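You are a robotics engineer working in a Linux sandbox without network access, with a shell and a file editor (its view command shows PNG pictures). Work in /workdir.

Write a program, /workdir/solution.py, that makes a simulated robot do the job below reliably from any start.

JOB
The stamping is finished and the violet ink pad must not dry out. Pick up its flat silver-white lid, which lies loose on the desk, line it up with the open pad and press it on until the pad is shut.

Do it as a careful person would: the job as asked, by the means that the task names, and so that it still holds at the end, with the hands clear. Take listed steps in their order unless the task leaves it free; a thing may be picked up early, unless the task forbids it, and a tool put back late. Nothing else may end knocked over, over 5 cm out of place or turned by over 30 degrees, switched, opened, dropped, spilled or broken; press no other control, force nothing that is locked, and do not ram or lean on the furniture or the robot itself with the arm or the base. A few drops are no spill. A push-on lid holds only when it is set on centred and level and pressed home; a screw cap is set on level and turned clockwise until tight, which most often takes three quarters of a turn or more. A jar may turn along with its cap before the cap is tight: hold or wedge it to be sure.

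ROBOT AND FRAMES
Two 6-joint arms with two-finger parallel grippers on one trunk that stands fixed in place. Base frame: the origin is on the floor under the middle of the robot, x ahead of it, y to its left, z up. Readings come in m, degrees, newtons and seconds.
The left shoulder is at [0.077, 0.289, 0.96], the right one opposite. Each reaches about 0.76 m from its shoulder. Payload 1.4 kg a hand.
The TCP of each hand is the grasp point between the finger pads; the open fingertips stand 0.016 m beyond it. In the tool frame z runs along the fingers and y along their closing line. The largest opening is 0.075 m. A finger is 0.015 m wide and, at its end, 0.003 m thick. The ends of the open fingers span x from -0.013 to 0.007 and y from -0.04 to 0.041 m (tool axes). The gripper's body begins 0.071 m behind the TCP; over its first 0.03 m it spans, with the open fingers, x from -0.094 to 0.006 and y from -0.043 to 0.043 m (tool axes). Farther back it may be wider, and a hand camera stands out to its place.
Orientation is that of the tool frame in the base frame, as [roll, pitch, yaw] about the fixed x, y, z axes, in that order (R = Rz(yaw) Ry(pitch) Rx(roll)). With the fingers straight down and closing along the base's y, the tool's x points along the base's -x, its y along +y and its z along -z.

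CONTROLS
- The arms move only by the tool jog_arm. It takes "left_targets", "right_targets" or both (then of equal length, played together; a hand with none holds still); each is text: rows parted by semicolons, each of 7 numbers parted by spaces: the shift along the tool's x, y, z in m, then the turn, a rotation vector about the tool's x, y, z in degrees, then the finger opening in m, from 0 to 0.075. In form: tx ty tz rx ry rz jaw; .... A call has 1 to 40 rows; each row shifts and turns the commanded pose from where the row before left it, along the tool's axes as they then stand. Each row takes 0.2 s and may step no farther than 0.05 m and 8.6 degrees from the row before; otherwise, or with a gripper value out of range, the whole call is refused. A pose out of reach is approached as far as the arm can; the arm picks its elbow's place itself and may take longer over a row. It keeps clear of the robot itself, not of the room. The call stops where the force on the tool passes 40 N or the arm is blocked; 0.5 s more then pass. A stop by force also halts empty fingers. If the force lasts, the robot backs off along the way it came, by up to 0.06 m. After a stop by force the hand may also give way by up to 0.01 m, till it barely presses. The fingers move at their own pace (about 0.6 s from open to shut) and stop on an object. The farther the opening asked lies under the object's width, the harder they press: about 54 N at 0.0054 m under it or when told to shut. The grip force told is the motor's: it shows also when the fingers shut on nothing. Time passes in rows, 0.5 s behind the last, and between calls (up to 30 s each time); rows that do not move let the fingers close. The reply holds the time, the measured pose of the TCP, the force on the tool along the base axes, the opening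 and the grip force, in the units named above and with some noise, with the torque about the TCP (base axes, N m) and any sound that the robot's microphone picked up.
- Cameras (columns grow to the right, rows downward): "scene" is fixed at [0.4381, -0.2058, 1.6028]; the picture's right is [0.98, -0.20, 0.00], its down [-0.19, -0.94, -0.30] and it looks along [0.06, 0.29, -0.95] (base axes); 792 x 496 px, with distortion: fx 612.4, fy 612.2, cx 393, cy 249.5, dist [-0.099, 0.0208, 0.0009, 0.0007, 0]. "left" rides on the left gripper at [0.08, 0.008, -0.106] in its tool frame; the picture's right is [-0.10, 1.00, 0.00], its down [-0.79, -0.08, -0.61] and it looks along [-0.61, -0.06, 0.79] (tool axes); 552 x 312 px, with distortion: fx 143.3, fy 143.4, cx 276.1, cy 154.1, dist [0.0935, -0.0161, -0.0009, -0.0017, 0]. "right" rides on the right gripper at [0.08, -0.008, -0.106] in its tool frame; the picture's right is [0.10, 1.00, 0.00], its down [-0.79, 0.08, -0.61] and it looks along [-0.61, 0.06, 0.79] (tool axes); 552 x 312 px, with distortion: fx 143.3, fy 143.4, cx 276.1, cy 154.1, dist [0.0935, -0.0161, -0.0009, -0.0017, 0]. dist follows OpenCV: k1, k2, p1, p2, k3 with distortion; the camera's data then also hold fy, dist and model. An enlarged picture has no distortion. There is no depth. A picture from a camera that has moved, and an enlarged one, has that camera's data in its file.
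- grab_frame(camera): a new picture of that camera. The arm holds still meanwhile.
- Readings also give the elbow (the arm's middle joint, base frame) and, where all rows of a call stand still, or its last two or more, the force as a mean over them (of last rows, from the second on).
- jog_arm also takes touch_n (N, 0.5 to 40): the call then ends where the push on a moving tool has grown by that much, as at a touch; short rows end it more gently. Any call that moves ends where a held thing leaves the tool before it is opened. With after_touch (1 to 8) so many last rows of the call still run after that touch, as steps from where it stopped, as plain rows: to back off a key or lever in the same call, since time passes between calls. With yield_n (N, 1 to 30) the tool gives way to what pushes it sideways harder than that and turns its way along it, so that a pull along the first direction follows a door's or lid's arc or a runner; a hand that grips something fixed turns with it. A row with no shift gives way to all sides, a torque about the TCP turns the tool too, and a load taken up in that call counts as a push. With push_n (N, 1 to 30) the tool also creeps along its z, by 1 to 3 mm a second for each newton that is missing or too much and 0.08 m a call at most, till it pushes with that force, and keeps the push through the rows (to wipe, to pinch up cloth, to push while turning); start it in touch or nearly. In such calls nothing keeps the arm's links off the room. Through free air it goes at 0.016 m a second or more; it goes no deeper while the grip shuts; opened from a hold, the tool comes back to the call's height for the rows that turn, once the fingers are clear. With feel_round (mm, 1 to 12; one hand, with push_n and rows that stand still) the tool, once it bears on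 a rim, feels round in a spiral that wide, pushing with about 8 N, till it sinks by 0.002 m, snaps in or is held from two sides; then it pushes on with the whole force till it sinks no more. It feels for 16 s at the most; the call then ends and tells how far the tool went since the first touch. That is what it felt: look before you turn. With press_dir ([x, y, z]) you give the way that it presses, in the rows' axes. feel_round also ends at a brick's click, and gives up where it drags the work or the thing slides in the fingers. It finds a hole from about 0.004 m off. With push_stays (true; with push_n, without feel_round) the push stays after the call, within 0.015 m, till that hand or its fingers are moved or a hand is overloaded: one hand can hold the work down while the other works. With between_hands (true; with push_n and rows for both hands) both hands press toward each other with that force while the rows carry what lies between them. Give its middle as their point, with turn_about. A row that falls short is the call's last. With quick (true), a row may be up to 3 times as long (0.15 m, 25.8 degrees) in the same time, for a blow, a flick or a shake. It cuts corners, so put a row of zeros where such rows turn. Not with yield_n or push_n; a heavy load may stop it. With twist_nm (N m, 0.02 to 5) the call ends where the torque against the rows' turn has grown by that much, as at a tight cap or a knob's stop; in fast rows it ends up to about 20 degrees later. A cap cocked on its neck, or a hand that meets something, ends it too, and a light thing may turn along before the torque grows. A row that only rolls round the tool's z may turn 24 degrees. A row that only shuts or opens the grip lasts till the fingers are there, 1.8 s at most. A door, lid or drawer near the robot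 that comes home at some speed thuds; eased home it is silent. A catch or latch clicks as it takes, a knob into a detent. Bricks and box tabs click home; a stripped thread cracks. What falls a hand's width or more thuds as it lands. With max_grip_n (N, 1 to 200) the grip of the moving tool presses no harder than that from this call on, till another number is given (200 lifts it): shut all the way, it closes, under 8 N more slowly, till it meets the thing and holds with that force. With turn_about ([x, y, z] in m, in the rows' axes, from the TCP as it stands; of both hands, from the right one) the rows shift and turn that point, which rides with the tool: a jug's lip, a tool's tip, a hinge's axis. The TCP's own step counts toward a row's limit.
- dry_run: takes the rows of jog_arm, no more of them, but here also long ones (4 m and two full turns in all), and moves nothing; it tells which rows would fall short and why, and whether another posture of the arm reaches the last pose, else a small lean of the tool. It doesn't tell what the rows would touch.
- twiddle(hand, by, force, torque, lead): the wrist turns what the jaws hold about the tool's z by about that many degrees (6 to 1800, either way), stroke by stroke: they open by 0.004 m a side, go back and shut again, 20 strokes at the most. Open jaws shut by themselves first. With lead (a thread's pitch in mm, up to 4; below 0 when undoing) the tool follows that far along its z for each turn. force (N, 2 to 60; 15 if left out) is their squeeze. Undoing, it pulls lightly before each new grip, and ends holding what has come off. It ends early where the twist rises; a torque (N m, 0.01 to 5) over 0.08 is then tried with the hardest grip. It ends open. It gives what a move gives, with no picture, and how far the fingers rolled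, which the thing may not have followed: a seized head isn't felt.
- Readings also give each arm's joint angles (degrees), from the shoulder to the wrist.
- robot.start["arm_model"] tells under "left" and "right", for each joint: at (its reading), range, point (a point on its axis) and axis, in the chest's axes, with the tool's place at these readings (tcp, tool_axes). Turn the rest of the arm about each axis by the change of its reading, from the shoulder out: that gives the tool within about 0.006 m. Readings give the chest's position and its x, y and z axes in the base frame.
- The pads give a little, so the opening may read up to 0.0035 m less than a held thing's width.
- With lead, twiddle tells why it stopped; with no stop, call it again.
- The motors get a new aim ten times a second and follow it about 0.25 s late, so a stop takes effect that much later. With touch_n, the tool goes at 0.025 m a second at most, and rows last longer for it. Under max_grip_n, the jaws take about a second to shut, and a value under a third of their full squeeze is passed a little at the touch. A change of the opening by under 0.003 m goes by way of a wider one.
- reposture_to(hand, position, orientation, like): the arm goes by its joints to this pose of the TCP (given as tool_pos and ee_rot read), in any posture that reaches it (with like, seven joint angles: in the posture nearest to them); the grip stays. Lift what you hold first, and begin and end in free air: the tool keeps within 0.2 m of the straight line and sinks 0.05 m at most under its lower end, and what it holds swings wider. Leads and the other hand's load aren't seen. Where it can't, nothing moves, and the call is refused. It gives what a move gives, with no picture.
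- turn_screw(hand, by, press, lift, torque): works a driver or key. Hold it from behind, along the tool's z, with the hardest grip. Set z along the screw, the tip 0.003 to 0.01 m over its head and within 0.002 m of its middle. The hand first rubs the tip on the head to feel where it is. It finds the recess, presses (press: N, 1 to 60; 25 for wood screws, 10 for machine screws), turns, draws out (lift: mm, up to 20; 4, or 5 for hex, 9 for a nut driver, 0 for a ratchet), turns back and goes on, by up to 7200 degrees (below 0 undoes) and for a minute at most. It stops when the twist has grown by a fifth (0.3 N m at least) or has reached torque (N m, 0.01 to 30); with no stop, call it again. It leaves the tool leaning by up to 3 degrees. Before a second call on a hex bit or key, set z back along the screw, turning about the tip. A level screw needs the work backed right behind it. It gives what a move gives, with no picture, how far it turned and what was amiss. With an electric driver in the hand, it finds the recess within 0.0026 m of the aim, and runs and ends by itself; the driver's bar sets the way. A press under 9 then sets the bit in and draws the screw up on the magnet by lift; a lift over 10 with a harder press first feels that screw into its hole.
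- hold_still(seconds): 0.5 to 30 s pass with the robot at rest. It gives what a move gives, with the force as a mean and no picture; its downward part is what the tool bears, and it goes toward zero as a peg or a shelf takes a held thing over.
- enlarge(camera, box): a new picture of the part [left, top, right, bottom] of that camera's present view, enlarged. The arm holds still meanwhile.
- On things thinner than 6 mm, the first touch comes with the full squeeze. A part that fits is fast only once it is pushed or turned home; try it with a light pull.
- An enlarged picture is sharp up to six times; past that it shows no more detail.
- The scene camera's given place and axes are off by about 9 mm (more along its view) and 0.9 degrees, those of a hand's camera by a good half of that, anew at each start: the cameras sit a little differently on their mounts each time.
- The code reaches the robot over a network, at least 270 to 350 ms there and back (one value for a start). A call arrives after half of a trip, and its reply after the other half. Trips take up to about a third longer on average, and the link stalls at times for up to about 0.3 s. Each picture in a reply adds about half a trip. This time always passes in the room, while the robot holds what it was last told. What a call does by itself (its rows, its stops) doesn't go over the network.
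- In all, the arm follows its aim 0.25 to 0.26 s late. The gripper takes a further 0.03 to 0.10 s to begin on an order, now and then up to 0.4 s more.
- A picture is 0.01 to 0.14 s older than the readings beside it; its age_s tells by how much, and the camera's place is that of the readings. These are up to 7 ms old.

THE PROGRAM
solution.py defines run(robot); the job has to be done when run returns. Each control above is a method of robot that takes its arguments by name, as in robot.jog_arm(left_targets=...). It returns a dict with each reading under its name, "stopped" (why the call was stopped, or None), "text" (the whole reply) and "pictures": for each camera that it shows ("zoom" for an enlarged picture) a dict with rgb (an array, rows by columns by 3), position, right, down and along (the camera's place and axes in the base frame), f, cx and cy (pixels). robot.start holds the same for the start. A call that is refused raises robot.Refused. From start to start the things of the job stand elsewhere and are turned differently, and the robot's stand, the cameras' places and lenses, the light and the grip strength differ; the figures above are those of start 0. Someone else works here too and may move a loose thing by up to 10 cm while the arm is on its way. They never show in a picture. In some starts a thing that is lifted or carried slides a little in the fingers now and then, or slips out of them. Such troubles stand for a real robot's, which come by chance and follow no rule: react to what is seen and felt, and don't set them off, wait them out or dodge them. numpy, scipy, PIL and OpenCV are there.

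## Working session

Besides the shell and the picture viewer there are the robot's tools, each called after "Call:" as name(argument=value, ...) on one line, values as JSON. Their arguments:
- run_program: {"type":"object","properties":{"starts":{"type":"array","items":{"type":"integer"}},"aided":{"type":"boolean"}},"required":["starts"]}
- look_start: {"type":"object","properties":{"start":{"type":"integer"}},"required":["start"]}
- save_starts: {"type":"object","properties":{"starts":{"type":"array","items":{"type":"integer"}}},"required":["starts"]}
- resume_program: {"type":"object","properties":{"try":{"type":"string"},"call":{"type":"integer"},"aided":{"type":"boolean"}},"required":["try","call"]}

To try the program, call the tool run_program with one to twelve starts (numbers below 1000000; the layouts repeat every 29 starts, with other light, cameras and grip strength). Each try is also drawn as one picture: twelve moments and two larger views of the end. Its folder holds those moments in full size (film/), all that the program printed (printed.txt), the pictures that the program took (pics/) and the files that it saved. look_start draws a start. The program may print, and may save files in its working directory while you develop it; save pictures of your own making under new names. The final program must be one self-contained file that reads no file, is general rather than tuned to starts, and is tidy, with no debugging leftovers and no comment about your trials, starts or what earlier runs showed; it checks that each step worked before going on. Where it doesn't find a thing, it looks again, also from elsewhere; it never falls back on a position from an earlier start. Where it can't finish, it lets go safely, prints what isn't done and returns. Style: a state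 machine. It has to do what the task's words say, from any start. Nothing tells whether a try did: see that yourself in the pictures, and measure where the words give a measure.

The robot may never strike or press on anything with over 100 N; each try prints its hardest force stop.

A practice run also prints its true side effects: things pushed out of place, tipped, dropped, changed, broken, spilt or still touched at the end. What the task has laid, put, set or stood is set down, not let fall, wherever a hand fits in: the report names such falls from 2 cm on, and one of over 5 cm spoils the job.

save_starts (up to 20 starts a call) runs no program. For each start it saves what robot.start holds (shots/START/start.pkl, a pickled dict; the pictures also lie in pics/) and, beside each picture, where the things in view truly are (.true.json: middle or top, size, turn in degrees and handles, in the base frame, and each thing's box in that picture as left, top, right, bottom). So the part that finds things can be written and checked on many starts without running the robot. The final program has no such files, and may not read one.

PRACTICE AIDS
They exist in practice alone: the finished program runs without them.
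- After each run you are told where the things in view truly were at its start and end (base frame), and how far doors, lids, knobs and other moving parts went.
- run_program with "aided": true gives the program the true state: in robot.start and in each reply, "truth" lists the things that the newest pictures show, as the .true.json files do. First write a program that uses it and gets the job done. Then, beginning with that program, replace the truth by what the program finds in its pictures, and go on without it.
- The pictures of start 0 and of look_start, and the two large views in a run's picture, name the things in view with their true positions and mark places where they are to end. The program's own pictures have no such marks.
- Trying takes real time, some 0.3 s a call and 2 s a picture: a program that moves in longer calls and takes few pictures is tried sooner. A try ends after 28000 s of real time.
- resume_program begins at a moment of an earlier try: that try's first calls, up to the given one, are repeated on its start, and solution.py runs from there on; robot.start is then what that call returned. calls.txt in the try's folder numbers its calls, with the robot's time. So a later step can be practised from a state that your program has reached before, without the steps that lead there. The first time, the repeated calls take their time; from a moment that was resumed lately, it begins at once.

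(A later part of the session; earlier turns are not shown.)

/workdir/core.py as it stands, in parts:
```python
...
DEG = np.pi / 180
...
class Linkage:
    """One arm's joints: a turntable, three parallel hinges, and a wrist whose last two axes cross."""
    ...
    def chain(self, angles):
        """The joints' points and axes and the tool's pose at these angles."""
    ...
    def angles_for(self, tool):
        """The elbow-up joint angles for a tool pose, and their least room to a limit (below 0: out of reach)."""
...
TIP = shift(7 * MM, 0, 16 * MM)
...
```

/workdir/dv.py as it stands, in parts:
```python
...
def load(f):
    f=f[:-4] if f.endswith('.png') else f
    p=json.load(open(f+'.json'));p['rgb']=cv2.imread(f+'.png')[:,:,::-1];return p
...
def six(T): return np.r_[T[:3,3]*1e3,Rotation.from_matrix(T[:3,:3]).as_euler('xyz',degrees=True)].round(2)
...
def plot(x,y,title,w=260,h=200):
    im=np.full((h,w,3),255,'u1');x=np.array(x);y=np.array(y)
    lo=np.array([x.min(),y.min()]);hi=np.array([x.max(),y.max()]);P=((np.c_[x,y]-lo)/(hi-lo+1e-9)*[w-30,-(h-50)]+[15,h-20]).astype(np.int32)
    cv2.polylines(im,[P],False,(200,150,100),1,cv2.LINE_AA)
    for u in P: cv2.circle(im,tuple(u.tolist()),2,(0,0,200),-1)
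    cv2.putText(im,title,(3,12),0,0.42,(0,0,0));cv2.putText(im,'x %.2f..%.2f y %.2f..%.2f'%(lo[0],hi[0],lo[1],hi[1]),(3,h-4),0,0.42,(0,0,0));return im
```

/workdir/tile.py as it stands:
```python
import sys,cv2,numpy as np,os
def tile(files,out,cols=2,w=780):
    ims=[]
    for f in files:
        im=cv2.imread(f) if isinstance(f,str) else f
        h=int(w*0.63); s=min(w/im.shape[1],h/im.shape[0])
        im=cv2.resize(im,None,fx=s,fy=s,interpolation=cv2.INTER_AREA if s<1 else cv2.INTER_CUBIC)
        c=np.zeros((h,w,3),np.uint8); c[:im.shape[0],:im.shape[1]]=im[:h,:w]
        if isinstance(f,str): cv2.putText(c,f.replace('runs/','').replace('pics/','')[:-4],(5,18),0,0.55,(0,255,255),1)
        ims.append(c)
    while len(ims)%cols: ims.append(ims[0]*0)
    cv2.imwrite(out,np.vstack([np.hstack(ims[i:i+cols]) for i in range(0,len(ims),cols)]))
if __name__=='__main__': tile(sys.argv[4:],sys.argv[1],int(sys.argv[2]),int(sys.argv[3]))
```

```bash
cd /workdir && cut -c1-260 runs/010_start39/printed.txt; echo; cut -c1-260 runs/010_start8/printed.txt
```

```text
True [ 1.5 -3.9  1.3  0.  -0.   0.1]
1 0.06 0.85 [482.8  84.  758.3   2.3  -0.6  -1.6] [-1.3 -3.1  8.3 -2.6 -0.1  1.7]
2 0.025 0.81 [482.1  82.2 758.5   2.3  -0.3  -1.6] [ 1.6  0.7  3.1 -0.1 -0.6  0.1]
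3 0.025 0.81 [481.9  81.9 758.5   2.3  -0.2  -1.7] [ 0.8  0.3  0.2  0.4 -0.   0. ]
4 0 0.77 [481.4  80.7 758.7   2.4  -0.5  -1.5] [ 0.2  1.7  1.1 -0.3  0.3 -0.3]
5 0 0.76 [481.6  80.7 758.9   2.4  -0.5  -1.4] [-0.1 -0.6  0.3 -0.2  0.1 -0.1]
0.0586 27.2 [-0.4 -0.3  0.5]
6 gripped held [  -5.1    0.1    6.  -179.8   29.9  179.9] 0.78 [-0.4 -0.3  0.5]
7 lifted held [  -5.2    0.1    6.1 -179.9   29.9  179.9] 0.78 [ 3.9 -1.9 -2.7]
8 beside held [  -5.3    0.1    6.1 -179.8   29.8  179.9] 0.87 pad [532.9 -34.3 757.    2.4  -1.1   3.9] 0.83 118 ERR [ 0.8 75.1 32.7 -2.7  1.1  0.8] [-7.9  5.3  0. ]
9 near held [  -5.3    0.1    6.1 -179.8   29.8  179.9] 0.85 pad [534.9 -32.4 760.5   2.2  -0.8   3.9] 0.8 99 ERR [-2.4 28.4 22.5  0.3 -0.3  0. ] [ 0.7 -1.4  1.9]
10 hover held [  -5.2    0.1    6.1 -179.8   29.9  179.8] 0.81 pad [536.  -33.1 761.5   2.2  -0.8   4. ] 0.94 28 ERR [-1.1  0.8 12.  -0.  -0.  -0. ] [ 1.2 -1.3  1.2]
11 hover held [  -5.3    0.1    6.1 -179.8   29.9  179.8] 0.8 pad [536.  -33.1 761.4   2.2  -0.8   4. ] 0.95 29 ERR [-0.4  0.8 11.4  0.  -0.   0.1] [-3.1  3.   0.3]
12 hover held [  -5.2    0.     6.1 -179.8   29.9  179.8] 0.81 pad [536.  -33.1 761.5   2.1  -0.8   4. ] 0.81 39 ERR [-0.3  0.8 12.4 -0.   0.2  0. ] [ 1.  -0.5  1.3]
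13 hover held [  -5.2    0.     6.1 -179.7   29.8  179.8] 0.81 pad [536.1 -33.1 761.7   2.2  -0.8   3.9] 0.8 38 ERR [-0.6 -0.1 12.9  0.3 -0.  -0.1] [ 5.7 -5.8  1.4]
14 down held [  -5.1    0.     6.  -179.7   29.9  179.8] 0.81 pad [536.1 -33.1 761.6   2.2  -0.8   4. ] 0.78 38 ERR [ 0.4 -0.5 11.2  0.1 -0.1 -0. ] [-2.7  2.3  1.4]
15 down held [  -5.1    0.     6.  -179.8   29.9  179.8] 0.8 pad [535.9 -33.3 761.7   2.1  -0.8   4. ] 0.95 28 ERR [ 0.3  0.1  7.9  0.1 -0.1 -0.1] [ 0.9 -1.2  1.8]
16 down held [  -5.2    0.     6.1 -179.8   29.9  179.8] 0.79 pad [535.3 -32.5 761.8   2.1  -0.8   3.9] 0.94 29 ERR [ 0.5 -0.6  4.6  0.2  0.  -0. ] [-2.3  1.3  2.4]
17 down held [  -5.    -0.     5.9 -179.8   29.9  179.8] 0.79 pad [535.4 -32.4 761.5   2.2  -0.8   3.9] 0.95 29 ERR [ 0.7 -0.7  4.7  0.1 -0.1  0. ] [-0.3  1.3  1.6]
18 down held [  -4.9   -0.1    5.9 -179.8   29.9  179.8] 0.79 pad [536.3 -33.2 761.5   2.2  -0.8   4. ] 0.93 29 ERR [ 0.7 -0.8  4.6 -0.1 -0.2 -0.1] [-1.4 -1.1  3.7]
[('vio', [0.535, -0.031, 0.766], -85.0, 0), ('lid', [0.536, -0.034, 0.771], -85.0, 0)]
19 open held [  -5.     0.5    0.9 -180.    29.8  179.6] 0.76 pad [536.6 -33.1 761.9   2.2  -0.8   4. ] 0.95 29 ERR [-0.4 -0.4  5.1 -0.2  0.1 -0. ] [-4.8  3.4  2.2]
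[('vio', [0.535, -0.031, 0.766], -85.0, 0), ('lid', [0.536, -0.034, 0.771], -84.0, 0)]
20 after [537.6 -32.5 766.7   2.   -0.6   2.8] 0.82 tip [  -9.4    3.6   32.6  179.    28.9 -179.8] [-8.6  7.8 -1.9] [('vio', [0.535, -0.031, 0.766], -85.0, 0), ('lid', [0.536, -0.033, 0.771], -85.0, 0)]
21 over [537.8 -32.6 765.9   2.1  -0.7   3. ] 0.83 tip [   0.     0.8   16.7 -179.9   29.9  180. ] [-2.3  0.3  0.6] [('vio', [0.535, -0.031, 0.766], -85.0, 0), ('lid', [0.536, -0.033, 0.771], -85.0, 0)]
22 over [537.3 -32.8 764.8   2.2  -0.7   3. ] 0.83 tip [   0.8   -0.3   16.5 -179.7   29.9 -179.9] [ 1.9 -2.   1.7] [('vio', [0.535, -0.031, 0.766], -85.0, 0), ('lid', [0.536, -0.033, 0.771], -85.0, 0)]
23 press [537.8 -33.1 765.8   2.2  -0.7   3.2] 0.81 tip [   1.4   -0.5   14.1 -179.5   30.1 -179.9] [-0.3 -0.2  2.1] [('vio', [0.536, -0.031, 0.766], -85.0, 0), ('lid', [0.536, -0.033, 0.771], -85.0, 0)]
24 press [539.1 -34.2 765.5   2.2  -0.6   3.1] 0.81 tip [   1.7   -0.6   13.7 -179.1   30.6 -179.7] [-1.6 -0.5  3.1] [('vio', [0.537, -0.032, 0.766], -85.0, 0), ('lid', [0.538, -0.034, 0.771], -85.0, 0)]
25 press [541.8 -36.  765.    2.3  -0.7   3.1] 0.8 tip [   1.6   -0.6   13.9 -178.5   31.1 -179.5] [ 1.3 -2.9  4.5] [('vio', [0.54, -0.034, 0.766], -85.0, 0), ('lid', [0.541, -0.036, 0.771], -85.0, 0)]
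26 press [544.5 -37.4 765.1   2.2  -0.6   3.1] 0.8 tip [   1.7   -0.6   13.6 -178.    31.8 -179.1] [ 3.  -3.8  6.3] [('vio', [0.543, -0.036, 0.766], -85.0, 0), ('lid', [0.543, -0.038, 0.771], -85.0, 0)]
27 press [546.7 -39.4 764.7   2.3  -0.6   3.2] 0.79 tip [   1.8   -0.6   13.5 -177.3   32.4 -178.8] [ 1.4 -2.9  7.5] [('vio', [0.546, -0.037, 0.766], -85.0, 0), ('lid', [0.546, -0.04, 0.771], -85.0, 0)]
28 press [550.1 -41.6 764.5   2.4  -0.7   3.4] 0.77 tip [   1.8   -0.7   13.4 -176.4   33.2 -178.5] [ 5.6 -5.2  7.9] [('vio', [0.549, -0.04, 0.766], -85.0, 0), ('lid', [0.55, -0.042, 0.771], -85.0, 0)]
29 press [551.3 -42.4 764.1   2.4  -0.7   3.4] 0.76 tip [   1.8   -0.7   13.4 -176.2   33.5 -178.3] [-3.1  0.8  9.4] [('vio', [0.551, -0.04, 0.766], -85.0, 0), ('lid', [0.551, -0.043, 0.771], -85.0, 0)]
30 press [555.3 -44.8 764.6   2.3  -0.5   3.4] 0.77 tip [   2.7   -1.3   12.7 -175.3   34.8 -177.6] [ 0.4 -2.   9.8] [('vio', [0.556, -0.043, 0.766], -85.0, 0), ('lid', [0.556, -0.046, 0.771], -85.0, 0)]
31 press [559.2 -47.3 763.6   2.3  -0.8   3.3] 0.77 tip [   1.4   -0.4   13.5 -174.8   35.  -177.2] [-6.1  3.4 10.6] [('vio', [0.558, -0.045, 0.766], -85.0, 0), ('lid', [0.559, -0.047, 0.771], -85.0, 0)]
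32 press [562.9 -49.5 763.1   2.3  -0.7   3.4] 0.76 tip [   1.4   -0.4   13.5 -173.9   35.9 -176.7] [-2.1  0.  11. ] [('vio', [0.562, -0.047, 0.766], -85.0, 0), ('lid', [0.563, -0.049, 0.771], -85.0, 0)]
33 press [567.1 -52.3 762.7   2.3  -0.7   3.5] 0.75 tip [   1.4   -0.3   13.3 -173.1   36.8 -176.2] [-6.5  3.8 11.7] [('vio', [0.567, -0.049, 0.766], -85.0, 0), ('lid', [0.567, -0.052, 0.771], -85.0, 0)]
34 press [569.8 -53.8 762.7   2.4  -0.7   3.9] 0.74 tip [   1.7   -0.7   13.1 -172.1   37.6 -175.9] [-2.3  0.7 12.3] [('vio', [0.57, -0.051, 0.766], -84.0, 0), ('lid', [0.571, -0.054, 0.771], -85.0, 0)]
35 press [574.1 -56.4 762.3   2.3  -0.7   3.6] 0.74 tip [   1.4   -0.3   13.2 -171.6   38.3 -175.2] [-5.   3.7 13.4] [('vio', [0.574, -0.053, 0.766], -84.0, 0), ('lid', [0.574, -0.056, 0.771], -85.0, 0)]
36 press [579.2 -59.9 761.9   2.3  -0.7   3.8] 0.73 tip [   1.4   -0.2   13.2 -170.4   39.4 -174.4] [-6.   3.4 13.1] [('vio', [0.58, -0.057, 0.766], -84.0, 0), ('lid', [0.58, -0.059, 0.771], -85.0, 0)]
37 press [582.  -61.5 761.6   2.4  -0.7   4. ] 0.73 tip [   1.3   -0.3   13.2 -169.6   39.9 -174.1] [-9.5  6.8 16.7] [('vio', [0.583, -0.058, 0.766], -84.0, 0), ('lid', [0.583, -0.061, 0.771], -85.0, 0)]
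38 press [585.1 -63.2 761.6   2.6  -0.5   4.5] 0.76 tip [   2.1   -0.9   12.8 -168.4   40.9 -173.6] [-6.8  4.1 14.9] [('vio', [0.587, -0.061, 0.766], -84.0, 0), ('lid', [0.587, -0.063, 0.771], -85.0, 0)]
39 press [591.2 -66.7 761.4   2.6  -0.6   4.7] 0.77 tip [   2.    -0.9   12.8 -166.9   41.9 -172.7] [-5.5  2.5 15. ] [('vio', [0.593, -0.064, 0.766], -84.0, 0), ('lid', [0.593, -0.067, 0.771], -84.0, 0)]
40 press [594.2 -68.8 761.2   2.6  -0.6   4.7] 0.77 tip [   1.9   -0.8   12.9 -166.4   42.3 -172.2] [-5.6  3.6 16.5] [('vio', [0.596, -0.066, 0.766], -84.0, 0), ('lid', [0.596, -0.068, 0.771], -84.0, 0)]
  TEXT time: 136.1 | left joints allow a turn about the tool's z of: [30.0, -80.0] | stops so far: 1 | stopped in row 3 (left hand): the arm was blocked (hand on something outside); the commanded pose is now the measured one
41 press [599.9 -72.4 766.2   2.2  -1.1   4.9] 0.77 tip [  16.4  -10.6   13.5 -159.9   46.2 -166.9] [ 5.7 -4.8  0. ] [('vio', [0.599, -0.068, 0.766], -84.0, 0), ('lid', [0.599, -0.07, 0.771], -84.0, 0)]
time: 136.1
left_tool_pos: [0.6096, -0.0794, 0.795]
left_ee_rot: [-162.9, 47.8, -164.0]
left_force: [5.7, -4.8, 0.0]
left_moment: [-0.08, -0.08, 0.0]
left_finger_gap: 0.0
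left_grip_force: 42.7
left_joint angles: [38.3, 74.4, 0.0, 39.6, 20.5, 113.7, 36.6]
left_elbow: [0.2751, 0.13, 1.0309]
right_tool_pos: [0.1965, -0.2801, 0.997]
right_ee_rot: [-179.8, 0.3, -175.3]
right_force: [0.3, -0.6, 0.2]
right_moment: [-0.01, -0.02, 0.0]
right_finger_gap: 0.075
right_grip_force: 0.0
right_joint angles: [7.7, -19.9, 0.0, 117.0, 82.6, 90.2, 3.0]
right_elbow: [-0.0089, -0.309, 1.208]
left joints allow a turn about the tool's z of: [30.0, -80.0]
chest position: [-0.0, 0.0002, 0.96]
chest axes: [[1.0, 0.0001, 0.0], [-0.0001, 1.0, 0.0], [0.0, 0.0, 1.0]]
stops so far: 1
stopped in row 3 (left hand): the arm was blocked (hand on something outside); the commanded pose is now the measured one
42 end [601.5 -70.3 766.3   2.1  -0.9   4.7] 0.79 tip [   7.8   -3.6   58.  -164.6   44.  -170.3] [ 6.8 -6.1 -1.1] [('vio', [0.599, -0.068, 0.766], -84.0, 0), ('lid', [0.599, -0.07, 0.771], -84.0, 0)]

True [  1.1   0.7 -11.8  -0.   -0.   -0.1]
1 0.06 0.89 [482.3  76.2 760.1  -0.5  -1.2  -1.7] [-0.3  2.   3.3  0.4  0.6  2. ]
2 0.025 0.84 [481.3  75.9 759.8  -0.7  -0.6  -1.9] [ 1.1 -0.8  5.7  0.2 -0.8  0.2]
3 0.025 0.84 [481.4  76.  759.7  -0.8  -0.6  -1.9] [ 0.7 -1.1  1.   0.  -0.3  0.3]
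4 0 0.8 [480.8  76.  760.1  -0.8  -0.6  -1.9] [-0.7 -1.9  0.6 -0.2 -0.1 -0.3]
0.0588 27.5 [ 1.2 -0.5  1.1]
5 gripped held [  -6.     0.1    3.4 -179.8   20.2 -180. ] 0.82 [ 1.2 -0.5  1.1]
6 lifted held [  -6.1    0.1    3.4 -179.8   20.1 -180. ] 0.83 [-1.1 -0.3 -2.8]
7 beside held [  -6.1    0.1    3.4 -179.8   20.1 -180. ] 0.85 pad [410.1 -56.2 761.7  -0.5   2.3 148.7] 0.77 189 ERR [-4.3 78.5 29.  -0.1  2.3  1.9] [-0.2  0.8  0.3]
8 near held [  -6.1    0.     3.1 -179.6   19.7  180. ] 0.85 pad [413.4 -55.6 761.1  -0.4   2.2 149. ] 0.73 103 ERR [-4.2 27.9 27.9  0.5 -0.4 -0.1] [-1.  -0.3  0.9]
9 hover held [  -6.     0.1    3.3 -179.9   20.1 -180. ] 0.77 pad [413.9 -55.7 761.4  -0.4   2.2 149.1] 0.9 27 ERR [-0.6 -0.9 12.6 -0.   0.3 -0.1] [ 0.6 -1.1  3.5]
10 hover held [  -6.    -0.1    7.9  179.9   18.5 -179.9] 0.78 pad [414.1 -55.5 761.3  -0.4   2.2 149.1] 0.93 27 ERR [ 0.  -1.6 11.9 -0.5 -1.4 -0.4] [ 1.8 -3.2  4.6]
11 hover held [  -6.    -0.1   11.8 -179.9   19.4 -179.9] 0.8 pad [414.1 -55.4 761.2  -0.4   2.2 149.1] 0.95 26 ERR [-0.7 -0.3 10.   0.2  0.9 -0. ] [ 0.  -0.5  2.9]
12 down held [  -6.3    0.    12.3  179.8   21.4 -179.8] 0.79 pad [413.9 -55.2 761.   -0.4   2.2 149.2] 0.95 26 ERR [-0.4 -0.5  8.2 -0.   2.7 -0.2] [-0.8  0.1  3.7]
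13 down held [  -6.3    0.    12.3  179.8   21.5 -179.8] 0.79 pad [413.9 -55.1 760.9  -0.4   2.2 149.2] 0.95 26 ERR [ 0.2 -0.6  7.9 -0.1  2.8 -0.2] [-3.2  2.   4.4]
14 down held [  -6.3    0.1   12.3  179.8   21.6 -179.7] 0.79 pad [413.7 -55.2 760.9  -0.4   2.2 149.2] 0.92 27 ERR [ 1.2 -0.9  7.6 -0.2  2.7 -0.3] [-3.9  2.5  5.4]
15 down held [  -6.3    0.    12.3  179.8   21.8 -179.8] 0.78 pad [413.7 -55.1 760.9  -0.4   2.2 149.1] 0.92 28 ERR [ 2.  -1.1  7.6 -0.2  2.7 -0.2] [-3.8  3.2  7.2]
16 down held [  -6.3    0.    12.3  179.8   21.8 -179.8] 0.79 pad [413.7 -55.  760.8  -0.4   2.2 149.2] 0.92 28 ERR [ 2.1 -1.2  7.4 -0.2  2.8 -0.3] [-4.9  3.2  8. ]
[('vio', [0.413, -0.049, 0.766], 60.0, 0), ('lid', [0.416, -0.051, 0.773], -119.0, 2)]
17 open held [  -6.6    0.4   12.4 -178.4   22.6 -179.1] 0.78 pad [415.  -55.4 761.5  -0.3   2.2 149.3] 0.92 29 ERR [ 0.1 -2.4  8.4  1.5  3.6 -0.5] [ 0.9 -0.4 -0.4]
[('vio', [0.414, -0.05, 0.766], 60.0, 0), ('lid', [0.415, -0.05, 0.773], -119.0, 4)]
18 after [414.8 -57.  770.    1.8   1.5 -31. ] 0.82 tip [ -13.4    3.9   26.3 -178.9   20.6 -179.3] [ 2.7 -3.5 -2.1] [('vio', [0.414, -0.05, 0.766], 60.0, 0), ('lid', [0.415, -0.05, 0.773], -119.0, 4)]
19 over [414.4 -56.1 769.    2.    1.7 -30.9] 0.85 tip [   1.    -1.2   14.9 -179.7   20.4 -179.8] [-0.3 -0.5  2. ] [('vio', [0.414, -0.05, 0.766], 60.0, 0), ('lid', [0.415, -0.05, 0.773], -119.0, 4)]
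20 over [414.3 -56.1 769.    1.8   1.7 -31. ] 0.86 tip [   0.7    0.4   15.7  179.8   20.2 -180. ] [-0.7  0.2  1.2] [('vio', [0.414, -0.05, 0.766], 60.0, 0), ('lid', [0.415, -0.05, 0.773], -119.0, 4)]
21 press [414.6 -56.4 768.4   1.8   1.7 -31. ] 0.86 tip [   0.8    0.4   14.3  179.8   20.3 -180. ] [-2.1  0.3  2.6] [('vio', [0.414, -0.05, 0.766], 60.0, 0), ('lid', [0.416, -0.05, 0.773], -119.0, 4)]
22 press [414.7 -57.  768.    1.8   1.7 -31. ] 0.86 tip [   0.8    0.4   14.3  179.8   20.3 -179.9] [-2.4  1.1  5.3] [('vio', [0.414, -0.05, 0.766], 60.0, 0), ('lid', [0.416, -0.051, 0.773], -119.0, 4)]
23 press [414.9 -57.4 767.6   1.8   1.7 -31.1] 0.84 tip [   0.8    0.4   14.1  179.9   20.5 -179.9] [-4.3  4.   6.9] [('vio', [0.414, -0.05, 0.766], 60.0, 0), ('lid', [0.417, -0.051, 0.773], -119.0, 4)]
24 press [415.1 -57.7 767.3   1.8   1.7 -31.4] 0.83 tip [   0.8    0.4   14.1  179.9   20.6 -179.6] [-3.4  4.2  8.5] [('vio', [0.414, -0.05, 0.766], 60.0, 0), ('lid', [0.417, -0.052, 0.773], -120.0, 4)]
25 press [415.4 -58.5 766.9   1.8   1.7 -31.6] 0.84 tip [   0.9    0.4   14.   180.    20.7 -179.4] [-3.2  2.6 10.2] [('vio', [0.414, -0.05, 0.766], 61.0, 0), ('lid', [0.417, -0.052, 0.773], -120.0, 4)]
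26 press [415.6 -58.5 766.4   1.8   1.7 -31.7] 0.84 tip [   0.8    0.4   14.   179.9   20.7 -179.3] [-3.8  3.7 12.8] [('vio', [0.414, -0.05, 0.766], 61.0, 0), ('lid', [0.417, -0.052, 0.773], -120.0, 4)]
27 press [416.4 -59.1 766.2   1.8   1.8 -31.8] 0.83 tip [   0.9    0.4   14.   179.9   20.9 -179.3] [-4.8  5.4 13.9] [('vio', [0.415, -0.051, 0.766], 60.0, 0), ('lid', [0.418, -0.053, 0.773], -120.0, 4)]
28 press [418.5 -61.  766.2   1.7   1.8 -31.9] 0.82 tip [   0.9    0.4   13.8 -180.    21.4 -179.2] [-3.2  3.1 16.3] [('vio', [0.417, -0.053, 0.766], 60.0, 0), ('lid', [0.42, -0.055, 0.773], -120.0, 4)]
29 press [423.8 -70.6 771.8   2.1   3.6 -31.5] 0.61 tip [   7.2    1.7    8.6 -178.6   26.6 -178.9] [-5.5  5.  16.3] [('vio', [0.429, -0.065, 0.766], 61.0, 0), ('lid', [0.432, -0.067, 0.773], -120.0, 4)]
30 press [430.6 -73.4 766.2   1.9   2.1 -31.9] 0.79 tip [   1.1    0.4   13.6 -178.8   25.2 -178.7] [-5.4  5.8 17. ] [('vio', [0.43, -0.066, 0.766], 61.0, 0), ('lid', [0.433, -0.068, 0.773], -120.0, 4)]
31 press [439.9 -82.9 766.5   1.9   1.8 -31.9] 0.82 tip [   1.     0.4   13.5 -178.1   27.3 -178.3] [-3.8  3.3 18.3] [('vio', [0.439, -0.075, 0.766], 61.0, 0), ('lid', [0.442, -0.077, 0.773], -120.0, 3)]
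32 press [440.  -83.3 765.8   1.9   1.6 -31.9] 0.81 tip [   0.7    0.4   13.6 -178.1   27.3 -178.2] [-1.4  2.5 20.5] [('vio', [0.439, -0.075, 0.766], 61.0, 0), ('lid', [0.443, -0.077, 0.773], -120.0, 3)]
33 press [440.4 -83.2 765.5   1.9   1.7 -31.9] 0.8 tip [   0.7    0.4   13.6 -178.1   27.3 -178.2] [-6.   5.7 20.5] [('vio', [0.439, -0.075, 0.766], 61.0, 0), ('lid', [0.443, -0.077, 0.773], -120.0, 3)]
34 press [451.1 -94.1 766.    2.    1.7 -31.8] 0.81 tip [   1.     0.4   13.3 -177.1   30.3 -177.8] [-5.   5.4 21.6] [('vio', [0.451, -0.087, 0.766], 61.0, 0), ('lid', [0.454, -0.088, 0.773], -120.0, 3)]
35 press [ 458.9 -102.1  767.5    2.1    2.   -31.7] 0.69 tip [   2.6   -0.4   12.2 -176.2   33.  -177.2] [-3.8  3.2 22. ] [('vio', [0.46, -0.096, 0.766], 61.0, 0), ('lid', [0.464, -0.098, 0.773], -120.0, 3)]
36 press [ 460.6 -103.8  765.7    2.2    1.7  -31.6] 0.77 tip [   0.6    0.4   13.4 -176.2   32.6 -177.3] [-7.4  7.1 22.4] [('vio', [0.46, -0.096, 0.766], 61.0, 0), ('lid', [0.464, -0.098, 0.773], -120.0, 3)]
37 press [ 469.3 -112.5  766.8    2.2    2.1  -31.6] 0.66 tip [   2.8   -0.5   12.1 -175.1   35.9 -176.5] [-3.4  3.5 21.8] [('vio', [0.471, -0.106, 0.766], 61.0, 0), ('lid', [0.475, -0.108, 0.773], -120.0, 3)]
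38 press [ 471.2 -115.1  765.2    2.2    1.7  -31.6] 0.78 tip [   0.5    0.5   13.4 -175.2   35.5 -176.7] [-6.7  6.6 24. ] [('vio', [0.472, -0.107, 0.766], 61.0, 0), ('lid', [0.475, -0.109, 0.773], -120.0, 3)]
39 press [ 480.3 -124.1  765.4    2.3    1.8  -31.5] 0.75 tip [   0.7    0.5   13.2 -174.1   38.1 -176. ] [-6.   5.2 23.1] [('vio', [0.482, -0.116, 0.766], 61.0, 0), ('lid', [0.485, -0.118, 0.773], -120.0, 3)]
40 press [ 480.8 -124.2  764.8    2.4    1.6  -31.3] 0.75 tip [   0.3    0.5   13.3 -174.1   38.  -176.1] [-4.7  3.8 25.1] [('vio', [0.482, -0.116, 0.766], 61.0, 0), ('lid', [0.485, -0.118, 0.772], -120.0, 3)]
time: 134.7
left_tool_pos: [0.4797, -0.1218, 0.7949]
left_ee_rot: [-177.1, 36.4, 150.7]
left_force: [-4.7, 3.8, 25.1]
left_moment: [0.07, 0.05, -0.02]
left_finger_gap: 0.0
left_grip_force: 24.2
left_joint angles: [46.2, 60.0, 0.0, 61.7, 22.4, 97.1, 13.6]
left_elbow: [0.2318, 0.1211, 1.092]
right_tool_pos: [0.1946, -0.2786, 0.9959]
right_ee_rot: [-179.9, -0.5, -175.3]
right_force: [0.5, -0.2, 0.0]
right_moment: [0.02, 0.02, 0.01]
right_finger_gap: 0.075
right_grip_force: 0.1
right_joint angles: [8.1, -19.6, 0.0, 117.2, 82.9, 90.1, 3.3]
right_elbow: [-0.008, -0.31, 1.2089]
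left joints allow a turn about the tool's z of: [130.0, -100.0]
chest position: [-0.0006, 0.0003, 0.9599]
chest axes: [[1.0, 0.0, 0.0005], [0.0, 1.0, -0.0002], [-0.0005, 0.0002, 1.0]]
41 end [ 472.3 -115.   766.5    3.1   -1.3  -30.9] 0.59 tip [  13.4   -0.5   65.  -173.9   34.3 -176.5] [ 7.3 -6.8 -1.4] [('vio', [0.465, -0.101, 0.766], 61.0, 0), ('lid', [0.468, -0.102, 0.773], -120.0, 4)]
```

```bash
cd /workdir && cat > t12.py <<'E'
from dv import *
ims=[]
for s in (39,8):
    st,LOG=pickle.load(open(f'runs/010_start{s}/log.pkl','rb'));L=Linkage(st,'left')
    DQ=[];TAU=[]
    for e in LOG:
        if e['side']!='left' or e['reply']['stopped']: continue
        r=e['reply'];q=L.angles_for(e['tool'])[0];qa,m=L.angles_for(e['aims'][-1])
        if m<-10*DEG: continue
        P,A,T=L.chain(q);J=np.c_[np.cross(A,T[:3,3]-P),A]
        tau=-J@np.r_[r['left_force'],r['left_moment']]
        DQ.append((qa-q));TAU.append(tau)
        if e['shot'] in (3,4,5) : print(s,e['shot'],six(e['tool']),six(e['aims'][-1]),r['left_finger_gap'],e['options'])
        if e['shot']>len(LOG)-12: break
    DQ=np.array(DQ);TAU=np.array(TAU)
    for j in range(6):
        k=np.polyfit(DQ[:,j],TAU[:,j],1);print(s,j,k,np.std(np.polyval(k,DQ[:,j])-TAU[:,j]).round(3));ims.append(plot(DQ[:,j]/DEG,TAU[:,j],f'{s} j{j}',w=320,h=260))
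cv2.imwrite('mine/a.png',np.vstack([np.hstack(ims[:6]),np.hstack(ims[6:])]))
E
python3 t12.py
```

```text
39 3 [474.6  81.7 783.1 177.6  30.1 177.1] [473.03  83.71 776.43 177.37  29.62 176.91] 0.075 {}
39 4 [474.2  79.3 782.2 177.4  30.4 177.2] [472.54  82.1  775.82 177.06  29.91 176.97] 0.075 {}
39 5 [474.1  79.4 782.1 177.3  30.4 177.1] [472.54  82.1  775.82 177.06  29.91 176.97] 0.0586 {'max_grip_n': 30}
39 0 [50.195 -0.099] 0.427
39 1 [74.378 -0.037] 0.924
39 2 [79.928  0.023] 1.125
39 3 [-1.492  0.063] 0.971
39 4 [9.403 0.031] 0.126
39 5 [14.987  0.044] 0.121
8 3 [ 476.3   74.8  784.1 -178.9   20.7  178.2] [ 475.18   78.25  777.67 -179.34   19.99  178.01] 0.075 {}
8 4 [ 476.    75.4  781.5 -179.    20.6  178.2] [ 475.18   78.25  777.67 -179.34   19.99  178.01] 0.0588 {'max_grip_n': 30}
8 5 [ 470.    79.1  803.9 -179.8   19.   177.9] [ 475.18   78.25  812.67 -179.34   19.99  178.01] 0.0588 {}
8 0 [30.207 -0.043] 0.276
8 1 [77.189 -0.112] 0.857
8 2 [54.711 -0.212] 0.853
8 3 [14.942 -0.005] 0.56
8 4 [6.898 0.015] 0.117
8 5 [22.812  0.102] 0.072
```

View /workdir/mine/a.png

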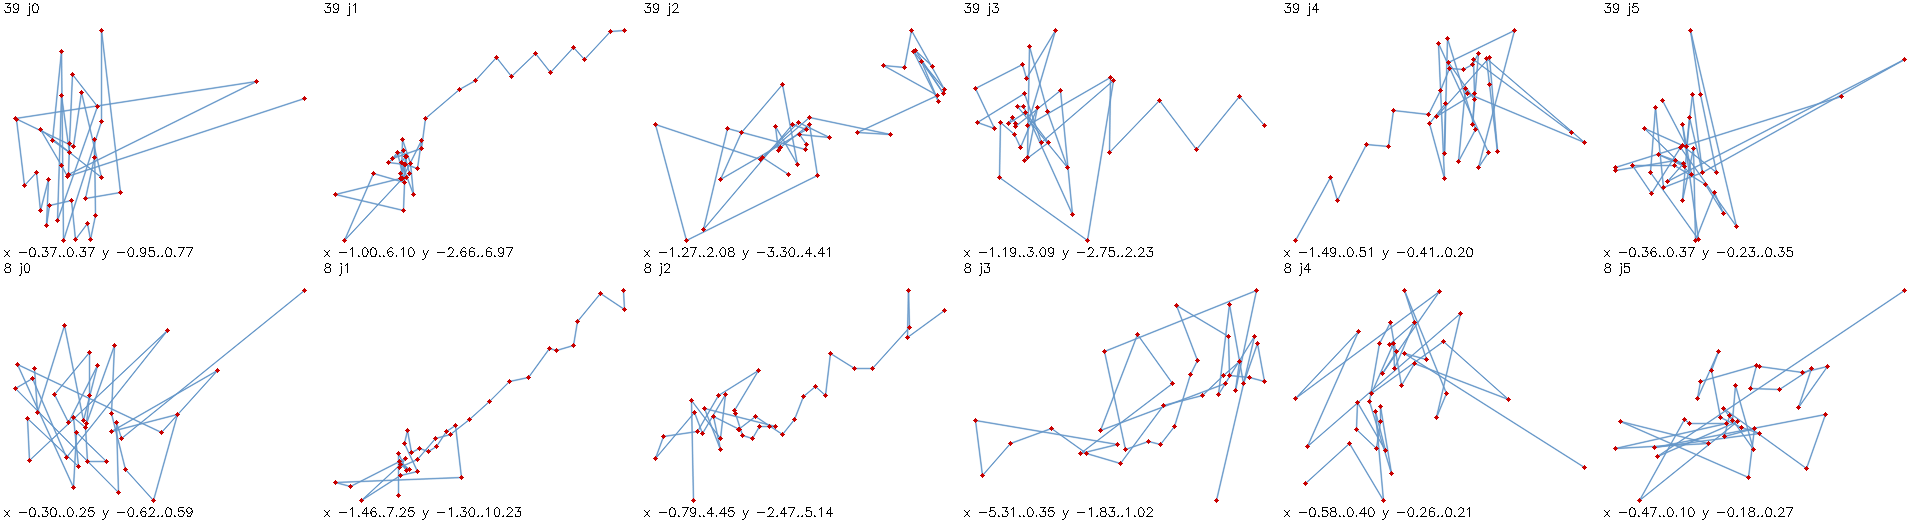

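```bash
cd /workdir && cat > t13.py <<'E'
from dv import *
for s in (39,8):
    st,LOG=pickle.load(open(f'runs/010_start{s}/log.pkl','rb'));L=Linkage(st,'left')
    for e in LOG[-22:-6]:
        r=e['reply'];q=L.angles_for(e['tool'])[0];qa,m=L.angles_for(e['aims'][-1])
        P,A,T=L.chain(q);tip=(T@TIP)[:3,3];J=np.cross(A,tip-P)
        dq=qa-q;F=np.linalg.solve(J[:3],80*dq[:3]-np.array([0,1.0,0.3]))
        print(s,e['shot'],'dq',(dq/DEG).round(2),'F',F.round(1),'read',r['left_force'],'tau345',(J[3:]@F).round(2),round(m/DEG))
    print(J)
E
python3 t13.py
```

```text
39 20 dq [-0.19  0.71 -0.05 -0.2  -0.43 -0.2 ] F [ 2.1 -0.9 -0.7] read [-2.3, 0.3, 0.6] tau345 [-0.51  0.05  0.05] 12
39 21 dq [-0.17  0.54  0.52 -0.46 -0.25 -0.27] F [-2.5  2.2  1.5] read [1.9, -2.0, 1.7] tau345 [ 0.75  0.13 -0.12] 11
39 22 dq [-0.17  0.41  1.46 -1.15 -0.26 -0.32] F [-9.5  7.1  4.6] read [-0.3, -0.2, 2.1] tau345 [ 2.69  0.26 -0.4 ] 12
39 23 dq [-0.16  1.11  1.07 -0.9  -0.22 -0.21] F [-4.1  3.3  0.7] read [-1.6, -0.5, 3.1] tau345 [ 1.27  0.11 -0.18] 13
39 24 dq [-0.18  1.23  2.   -1.19 -0.26 -0.14] F [-10.    7.5   2.7] read [1.3, -2.9, 4.5] tau345 [ 2.93  0.22 -0.41] 14
39 25 dq [-0.18  2.04  1.37 -0.49 -0.33 -0.09] F [-2.5  2.3 -2.2] read [3.0, -3.8, 6.3] tau345 [ 0.98  0.02 -0.12] 15
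39 26 dq [-0.21  2.45  1.62 -0.43 -0.42 -0.11] F [-2.6  2.4 -3.1] read [1.4, -2.9, 7.5] tau345 [ 1.1   0.   -0.13] 15
39 27 dq [-0.22  2.96  1.7  -0.   -0.48 -0.16] F [-1.1  1.4 -4.9] read [5.6, -5.2, 7.9] tau345 [ 0.8  -0.06 -0.08] 16
39 28 dq [-0.28  3.32  2.08 -0.41 -0.57 -0.17] F [-2.2  2.3 -5.3] read [-3.1, 0.8, 9.4] tau345 [ 1.2  -0.04 -0.13] 16
39 29 dq [-0.29  3.9   1.71  0.8  -0.81 -0.19] F [ 2.7 -1.1 -8.5] read [0.4, -2.0, 9.8] tau345 [ 0.06 -0.19  0.05] 16
39 30 dq [-0.28  4.27  2.    0.79 -0.84 -0.18] F [ 2.2 -0.8 -9.1] read [-6.1, 3.4, 10.6] tau345 [ 0.28 -0.21  0.03] 17
39 31 dq [-0.3   4.84  1.81  1.53 -0.99 -0.14] F [  6.   -3.3 -11.8] read [-2.1, 0.0, 11.0] tau345 [-0.51 -0.34  0.16] 17
39 32 dq [-0.31  5.12  2.07  2.07 -1.19 -0.17] F [  5.5  -2.9 -12.2] read [-6.5, 3.8, 11.7] tau345 [-0.25 -0.35  0.13] 17
39 33 dq [-0.34  5.74  1.74  2.72 -1.24 -0.18] F [ 10.5  -6.3 -15.4] read [-2.3, 0.7, 12.3] tau345 [-1.29 -0.5   0.3 ] 17
39 34 dq [-0.36  6.1   1.94  3.09 -1.49 -0.25] F [ 10.8  -6.5 -16.2] read [-5.0, 3.7, 13.4] tau345 [-1.2  -0.54  0.3 ] 17
39 35 dq [-0.37  6.22  2.3   3.98 -1.7  -0.23] F [  9.   -5.2 -15.7] read [-6.0, 3.4, 13.1] tau345 [-0.62 -0.51  0.22] 17
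[[-0.361 -0.521 -0.   ]
 [-0.145  0.115 -0.612]
 [-0.21   0.167 -0.361]
 [-0.181  0.144 -0.112]
 [ 0.093  0.156  0.034]
 [ 0.003 -0.051  0.005]]
8 19 dq [ 0.01  0.49  0.74 -0.45 -0.22 -0.19] F [-2.8  2.7  2.1] read [-0.7, 0.2, 1.2] tau345 [ 0.95  0.01 -0.05] 41
8 20 dq [-0.04  1.02  0.71 -0.87 -0.26 -0.22] F [-1.3  1.4 -0.2] read [-2.1, 0.3, 2.6] tau345 [ 0.5   0.02 -0.03] 42
8 21 dq [-0.09  1.57  1.02 -1.63 -0.3  -0.26] F [-1.2  1.6 -1.7] read [-2.4, 1.1, 5.3] tau345 [ 0.56  0.03 -0.03] 42
8 22 dq [-0.12  1.99  1.52 -2.46 -0.33 -0.28] F [-2.2  2.7 -2.4] read [-4.3, 4.0, 6.9] tau345 [ 0.98  0.04 -0.06] 42
8 23 dq [-0.11  2.59  1.72 -3.13 -0.25 -0.27] F [-1.7  2.2 -4.4] read [-3.4, 4.2, 8.5] tau345 [ 0.85  0.02 -0.04] 43
8 24 dq [-0.16  3.18  1.9  -3.81 -0.29 -0.31] F [-1.   1.6 -6.4] read [-3.2, 2.6, 10.2] tau345 [ 0.67  0.03 -0.03] 43
8 25 dq [-0.16  3.77  2.11 -4.62 -0.29 -0.3 ] F [-0.5  1.1 -8.4] read [-3.8, 3.7, 12.8] tau345 [ 0.55  0.01 -0.02] 43
8 26 dq [-0.16  4.35  2.29 -5.16 -0.31 -0.19] F [  0.2   0.5 -10.3] read [-4.8, 5.4, 13.9] tau345 [ 0.39 -0.01 -0.01] 43
8 27 dq [-0.22  5.    2.39 -5.31 -0.37 -0.21] F [  1.4  -0.6 -12.7] read [-3.2, 3.1, 16.3] tau345 [0.08 0.   0.01] 43
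8 28 dq [-0.2   5.2   2.82 -2.53 -0.37 -0.15] F [  0.2   0.5 -12.3] read [-5.5, 5.0, 16.3] tau345 [ 0.67 -0.01 -0.02] 43
8 29 dq [-0.14  5.72  3.14 -3.24 -0.27 -0.09] F [  0.    0.5 -13.6] read [-5.4, 5.8, 17.0] tau345 [ 0.78 -0.05 -0.01] 43
8 30 dq [-0.17  5.82  3.82 -1.44 -0.31 -0.11] F [ -2.5   3.1 -12.3] read [-3.8, 3.3, 18.3] tau345 [ 1.77 -0.02 -0.07] 43
8 31 dq [-0.2   6.53  3.8  -2.13 -0.28 -0.05] F [ -0.5   1.3 -15.1] read [-1.4, 2.5, 20.5] tau345 [ 1.26 -0.03 -0.04] 43
8 32 dq [-0.25  7.25  3.78 -2.86 -0.4  -0.1 ] F [  1.5  -0.6 -18. ] read [-6.0, 5.7, 20.5] tau345 [ 0.75 -0.03 -0.01] 43
8 33 dq [-0.26  7.2   4.45 -0.41 -0.54 -0.19] F [ -1.4   2.3 -16. ] read [-5.0, 5.4, 21.6] tau345 [ 1.88 -0.02 -0.07] 43
8 34 dq [-0.29  7.22  5.    1.5  -0.59 -0.15] F [ -3.7   4.7 -14.5] read [-3.8, 3.2, 22.0] tau345 [ 2.73  0.02 -0.12] 43
[[-0.404 -0.402 -0.   ]
 [-0.125  0.13  -0.55 ]
 [-0.223  0.232 -0.327]
 [-0.171  0.178 -0.087]
 [ 0.128  0.13   0.009]
 [-0.026 -0.044  0.001]]
```

```bash
cd /workdir && cat > t14.py <<'E'
from dv import *
for s in (39,8):
    st,LOG=pickle.load(open(f'runs/010_start{s}/log.pkl','rb'));L=Linkage(st,'left')
    DQ=[];TAU=[]
    for e in LOG[:-8]:
        if e['side']!='left' or e['reply']['stopped']: continue
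        r=e['reply'];q=L.angles_for(e['tool'])[0];qa,m=L.angles_for(e['aims'][-1])
        if m<-10*DEG: continue
        P,A,T=L.chain(q);J=np.c_[np.cross(A,T[:3,3]-P),A]
        DQ.append((qa-q));TAU.append(-J@np.r_[r['left_force'],0,0,0])
    DQ=np.array(DQ);TAU=np.array(TAU);o=np.ones(len(DQ))
    for y,name in ((TAU[:,1]-TAU[:,2],'1-2'),(TAU[:,2]-TAU[:,3],'2-3'),(TAU[:,1]-TAU[:,3],'1-3')):
        X=np.c_[DQ[:,1:4],o];k=np.linalg.lstsq(X,y,rcond=None)[0];print(s,name,k.round(2),np.std(X@k-y).round(3),np.std(y).round(2))
E
python3 t14.py
```

```text
39 1-2 [38.28 -2.36 -4.21 -0.  ] 0.447 1.09
39 2-3 [16.84 30.78  7.65  0.09] 0.256 0.98
39 1-3 [55.12 28.42  3.44  0.09] 0.382 1.96
8 1-2 [37.76  8.82 -8.28 -0.03] 0.555 1.85
8 2-3 [21.3  30.04  1.56 -0.02] 0.392 1.44
8 1-3 [59.06 38.87 -6.72 -0.05] 0.743 3.23
```

```bash
cd /workdir && cat > t14.py <<'E'
from dv import *
from scipy.optimize import least_squares
for s in (39,8):
    st,LOG=pickle.load(open(f'runs/010_start{s}/log.pkl','rb'));L=Linkage(st,'left')
    D=[]
    for e in LOG[-20:-2]:
        r=e['reply'];q=L.angles_for(e['tool'])[0];qa,m=L.angles_for(e['aims'][-1])
        if r['stopped'] or r['left_force'][2]<2: continue
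        P,A,T=L.chain(q);J=np.cross(A,(T@TIP)[:3,3]-P);D.append((qa-q,J,-np.array(r['left_force'])))
    def res(x,show=False):
        C=x[:6]/100;b=x[6:12]*DEG;o=[]
        for dq,J,F0 in D:
            A=np.r_[C[:,None]*J/(np.array([.15,.2,.35,.35,.15,.15])[:,None]*DEG),np.diag([1/3,1/3,1/1.])];y=np.r_[(dq-b)/(np.array([.15,.2,.35,.35,.15,.15])*DEG),F0*[1/3,1/3,1]]
            F=np.linalg.lstsq(A,y,rcond=None)[0];o.append(A@F-y)
            if show: print(F.round(1),F0,o[-1].round(1))
        return np.r_[np.concatenate(o),x[6:12]/0.7,(x[:6]-[1.25,1.25,1.25,5,10,10])/[.1,1,1,10,10,1]]
    r=least_squares(res,np.r_[1.25,1.25,1.25,5,10,10,np.zeros(6)]);print(s,'K',100/r.x[:6],r.x[6:],r.cost);res(r.x,True)
E
python3 t14.py
```

```text
39 K [ 82.25   64.848 184.746   7.64   11.556  10.029] [ 0.078 -0.595  1.084 -0.35   0.085 -0.401] 34.31390262796077
[ 0.9 -0.4 -2.4] [ 0.3  0.2 -2.1] [ 1.1  0.2 -0.6  0.1  0.6  0.5  0.2 -0.2 -0.3]
[ 1.3 -0.4 -3.7] [ 1.6  0.5 -3.1] [ 0.5 -0.2  0.8 -0.   0.2 -0.2 -0.1 -0.3 -0.6]
[ 1.6 -0.6 -4.3] [-1.3  2.9 -4.5] [ 0.4  0.3 -1.8  0.   0.1 -0.4  1.  -1.2  0.2]
[ 1.9 -0.5 -5.8] [-3.   3.8 -6.3] [-0.   0.1  0.4 -0.1 -0.2 -0.8  1.6 -1.4  0.5]
[ 2.2 -0.6 -6.8] [-1.4  2.9 -7.5] [-0.1  0.3 -0.1 -0.  -0.1 -0.5  1.2 -1.2  0.7]
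[ 2.4 -0.6 -7.6] [-5.6  5.2 -7.9] [-0.3 -0.1 -0.1  0.2 -0.2 -0.3  2.7 -1.9  0.3]
[ 3.  -0.9 -8.7] [ 3.1 -0.8 -9.4] [-0.4  0.3 -1.   0.1 -0.1  0.2 -0.  -0.   0.7]
[ 2.8 -0.9 -9.5] [-0.4  2.  -9.8] [-0.1 -0.   0.4  0.1 -0.   0.1  1.1 -1.   0.3]
[  3.3  -1.  -10.4] [  6.1  -3.4 -10.6] [-0.5  0.1 -0.3 -0.  -0.2  0.2 -0.9  0.8  0.2]
[  3.4  -1.1 -11.3] [  2.1  -0.  -11. ] [-0.4 -0.3  0.6  0.  -0.3 -0.2  0.4 -0.4 -0.3]
[  3.6  -1.3 -11.9] [  6.5  -3.8 -11.7] [-0.2 -0.1  0.  -0.1 -0.1  0.  -1.   0.8 -0.2]
[  3.9  -1.3 -12.9] [  2.3  -0.7 -12.3] [-0.4 -0.5  1.2  0.1 -0.2 -0.1  0.5 -0.2 -0.6]
[  4.2  -1.6 -13.7] [  5.   -3.7 -13.4] [-0.2 -0.3  0.9  0.1 -0.   0.5 -0.3  0.7 -0.3]
[  4.   -1.7 -13.8] [  6.   -3.4 -13.1] [ 0.3 -0.2 -0.1 -0.   0.2  0.1 -0.7  0.6 -0.7]
[  4.8  -1.9 -15.4] [  9.5  -6.8 -16.7] [-0.2  0.6  1.1 -0.2 -0.   0.3 -1.6  1.6  1.3]
[  4.8  -2.  -15.5] [  6.8  -4.1 -14.9] [ 0.2 -0.2  0.6  0.   0.2  0.5 -0.7  0.7 -0.6]
[  4.6  -2.  -15.5] [  5.5  -2.5 -15. ] [ 0.1 -0.1 -0.3 -0.   0.  -0.2 -0.3  0.2 -0.5]
[  5.2  -2.4 -16.1] [  5.6  -3.6 -16.5] [ 0.2  0.5 -2.5  0.1  0.1  0.2 -0.1  0.4  0.4]
8 K [80.336 81.184 60.34   9.066 10.341 10.381] [-0.045  0.027  0.24   0.301 -0.05  -0.449] 16.0580919257553
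[ 1.3 -1.3 -5.2] [ 2.4 -1.1 -5.3] [ 0.3  0.1 -0.  -0.   0.1 -0.1 -0.4 -0.1  0.1]
[ 1.8 -1.7 -6.9] [ 4.3 -4.  -6.9] [ 0.3  0.4 -0.8  0.1  0.2  0.3 -0.8  0.8  0. ]
[ 2.3 -2.1 -8.7] [ 3.4 -4.2 -8.5] [-0.   0.1 -0.6  0.1  0.1  0.4 -0.4  0.7 -0.2]
[  2.9  -2.5 -10.5] [  3.2  -2.6 -10.2] [ 0.1 -0.1 -0.4  0.2  0.3  0.9 -0.1  0.  -0.3]
[  3.5  -2.9 -12.6] [  3.8  -3.7 -12.8] [-0.2  0.1 -0.1  0.1  0.3  1.2 -0.1  0.3  0.2]
[  3.9  -3.3 -14.3] [  4.8  -5.4 -13.9] [-0.3 -0.3  0.1  0.   0.1  0.7 -0.3  0.7 -0.4]
[  4.3  -3.7 -16.2] [  3.2  -3.1 -16.3] [-0.  -0.3  0.9 -0.   0.3  1.   0.4 -0.2  0.1]
[  3.8  -3.2 -16.1] [  5.5  -5.  -16.3] [-0.1 -0.2  0.9 -0.2 -0.1 -0.1 -0.6  0.6  0.2]
[  4.4  -3.7 -17.6] [  5.4  -5.8 -17. ] [-0.7 -0.5  0.5 -0.1 -0.4 -0.3 -0.3  0.7 -0.6]
[  4.3  -3.5 -17.9] [  3.8  -3.3 -18.3] [-0.5  0.4 -0.4 -0.  -0.4 -0.6  0.2 -0.1  0.4]
[  5.   -4.1 -19.9] [  1.4  -2.5 -20.5] [-0.6  0.1  0.5 -0.1 -0.4 -0.7  1.2 -0.5  0.6]
[  5.6  -4.7 -21.6] [  6.   -5.7 -20.5] [-0.3 -1.1  1.1 -0.1 -0.1 -0.  -0.1  0.3 -1.1]
[  5.3  -4.5 -21.3] [  5.   -5.4 -21.6] [-0.1  0.1  0.1 -0.  -0.   0.1  0.1  0.3  0.3]
[  5.1  -4.4 -21.1] [  3.8  -3.2 -22. ] [ 0.2  0.8 -0.7  0.  -0.1 -0.6  0.4 -0.4  0.9]
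[  5.9  -5.  -22.8] [  7.4  -7.1 -22.4] [ 0.1 -0.1 -0.1 -0.1 -0.1 -0.3 -0.5  0.7 -0.4]
[  5.3  -4.6 -21.9] [  3.4  -3.5 -21.8] [ 0.5  0.1 -0.4  0.  -0.  -0.9  0.6 -0.4 -0.1]
[  6.3  -5.4 -23.9] [  6.7  -6.6 -24. ] [ 0.5  0.2 -0.1 -0.1  0.1 -0.4 -0.1  0.4  0.1]
[  5.7  -5.1 -23.1] [  6.   -5.2 -23.1] [ 0.9  0.3 -0.7  0.   0.2 -0.5 -0.1  0.   0. ]
```

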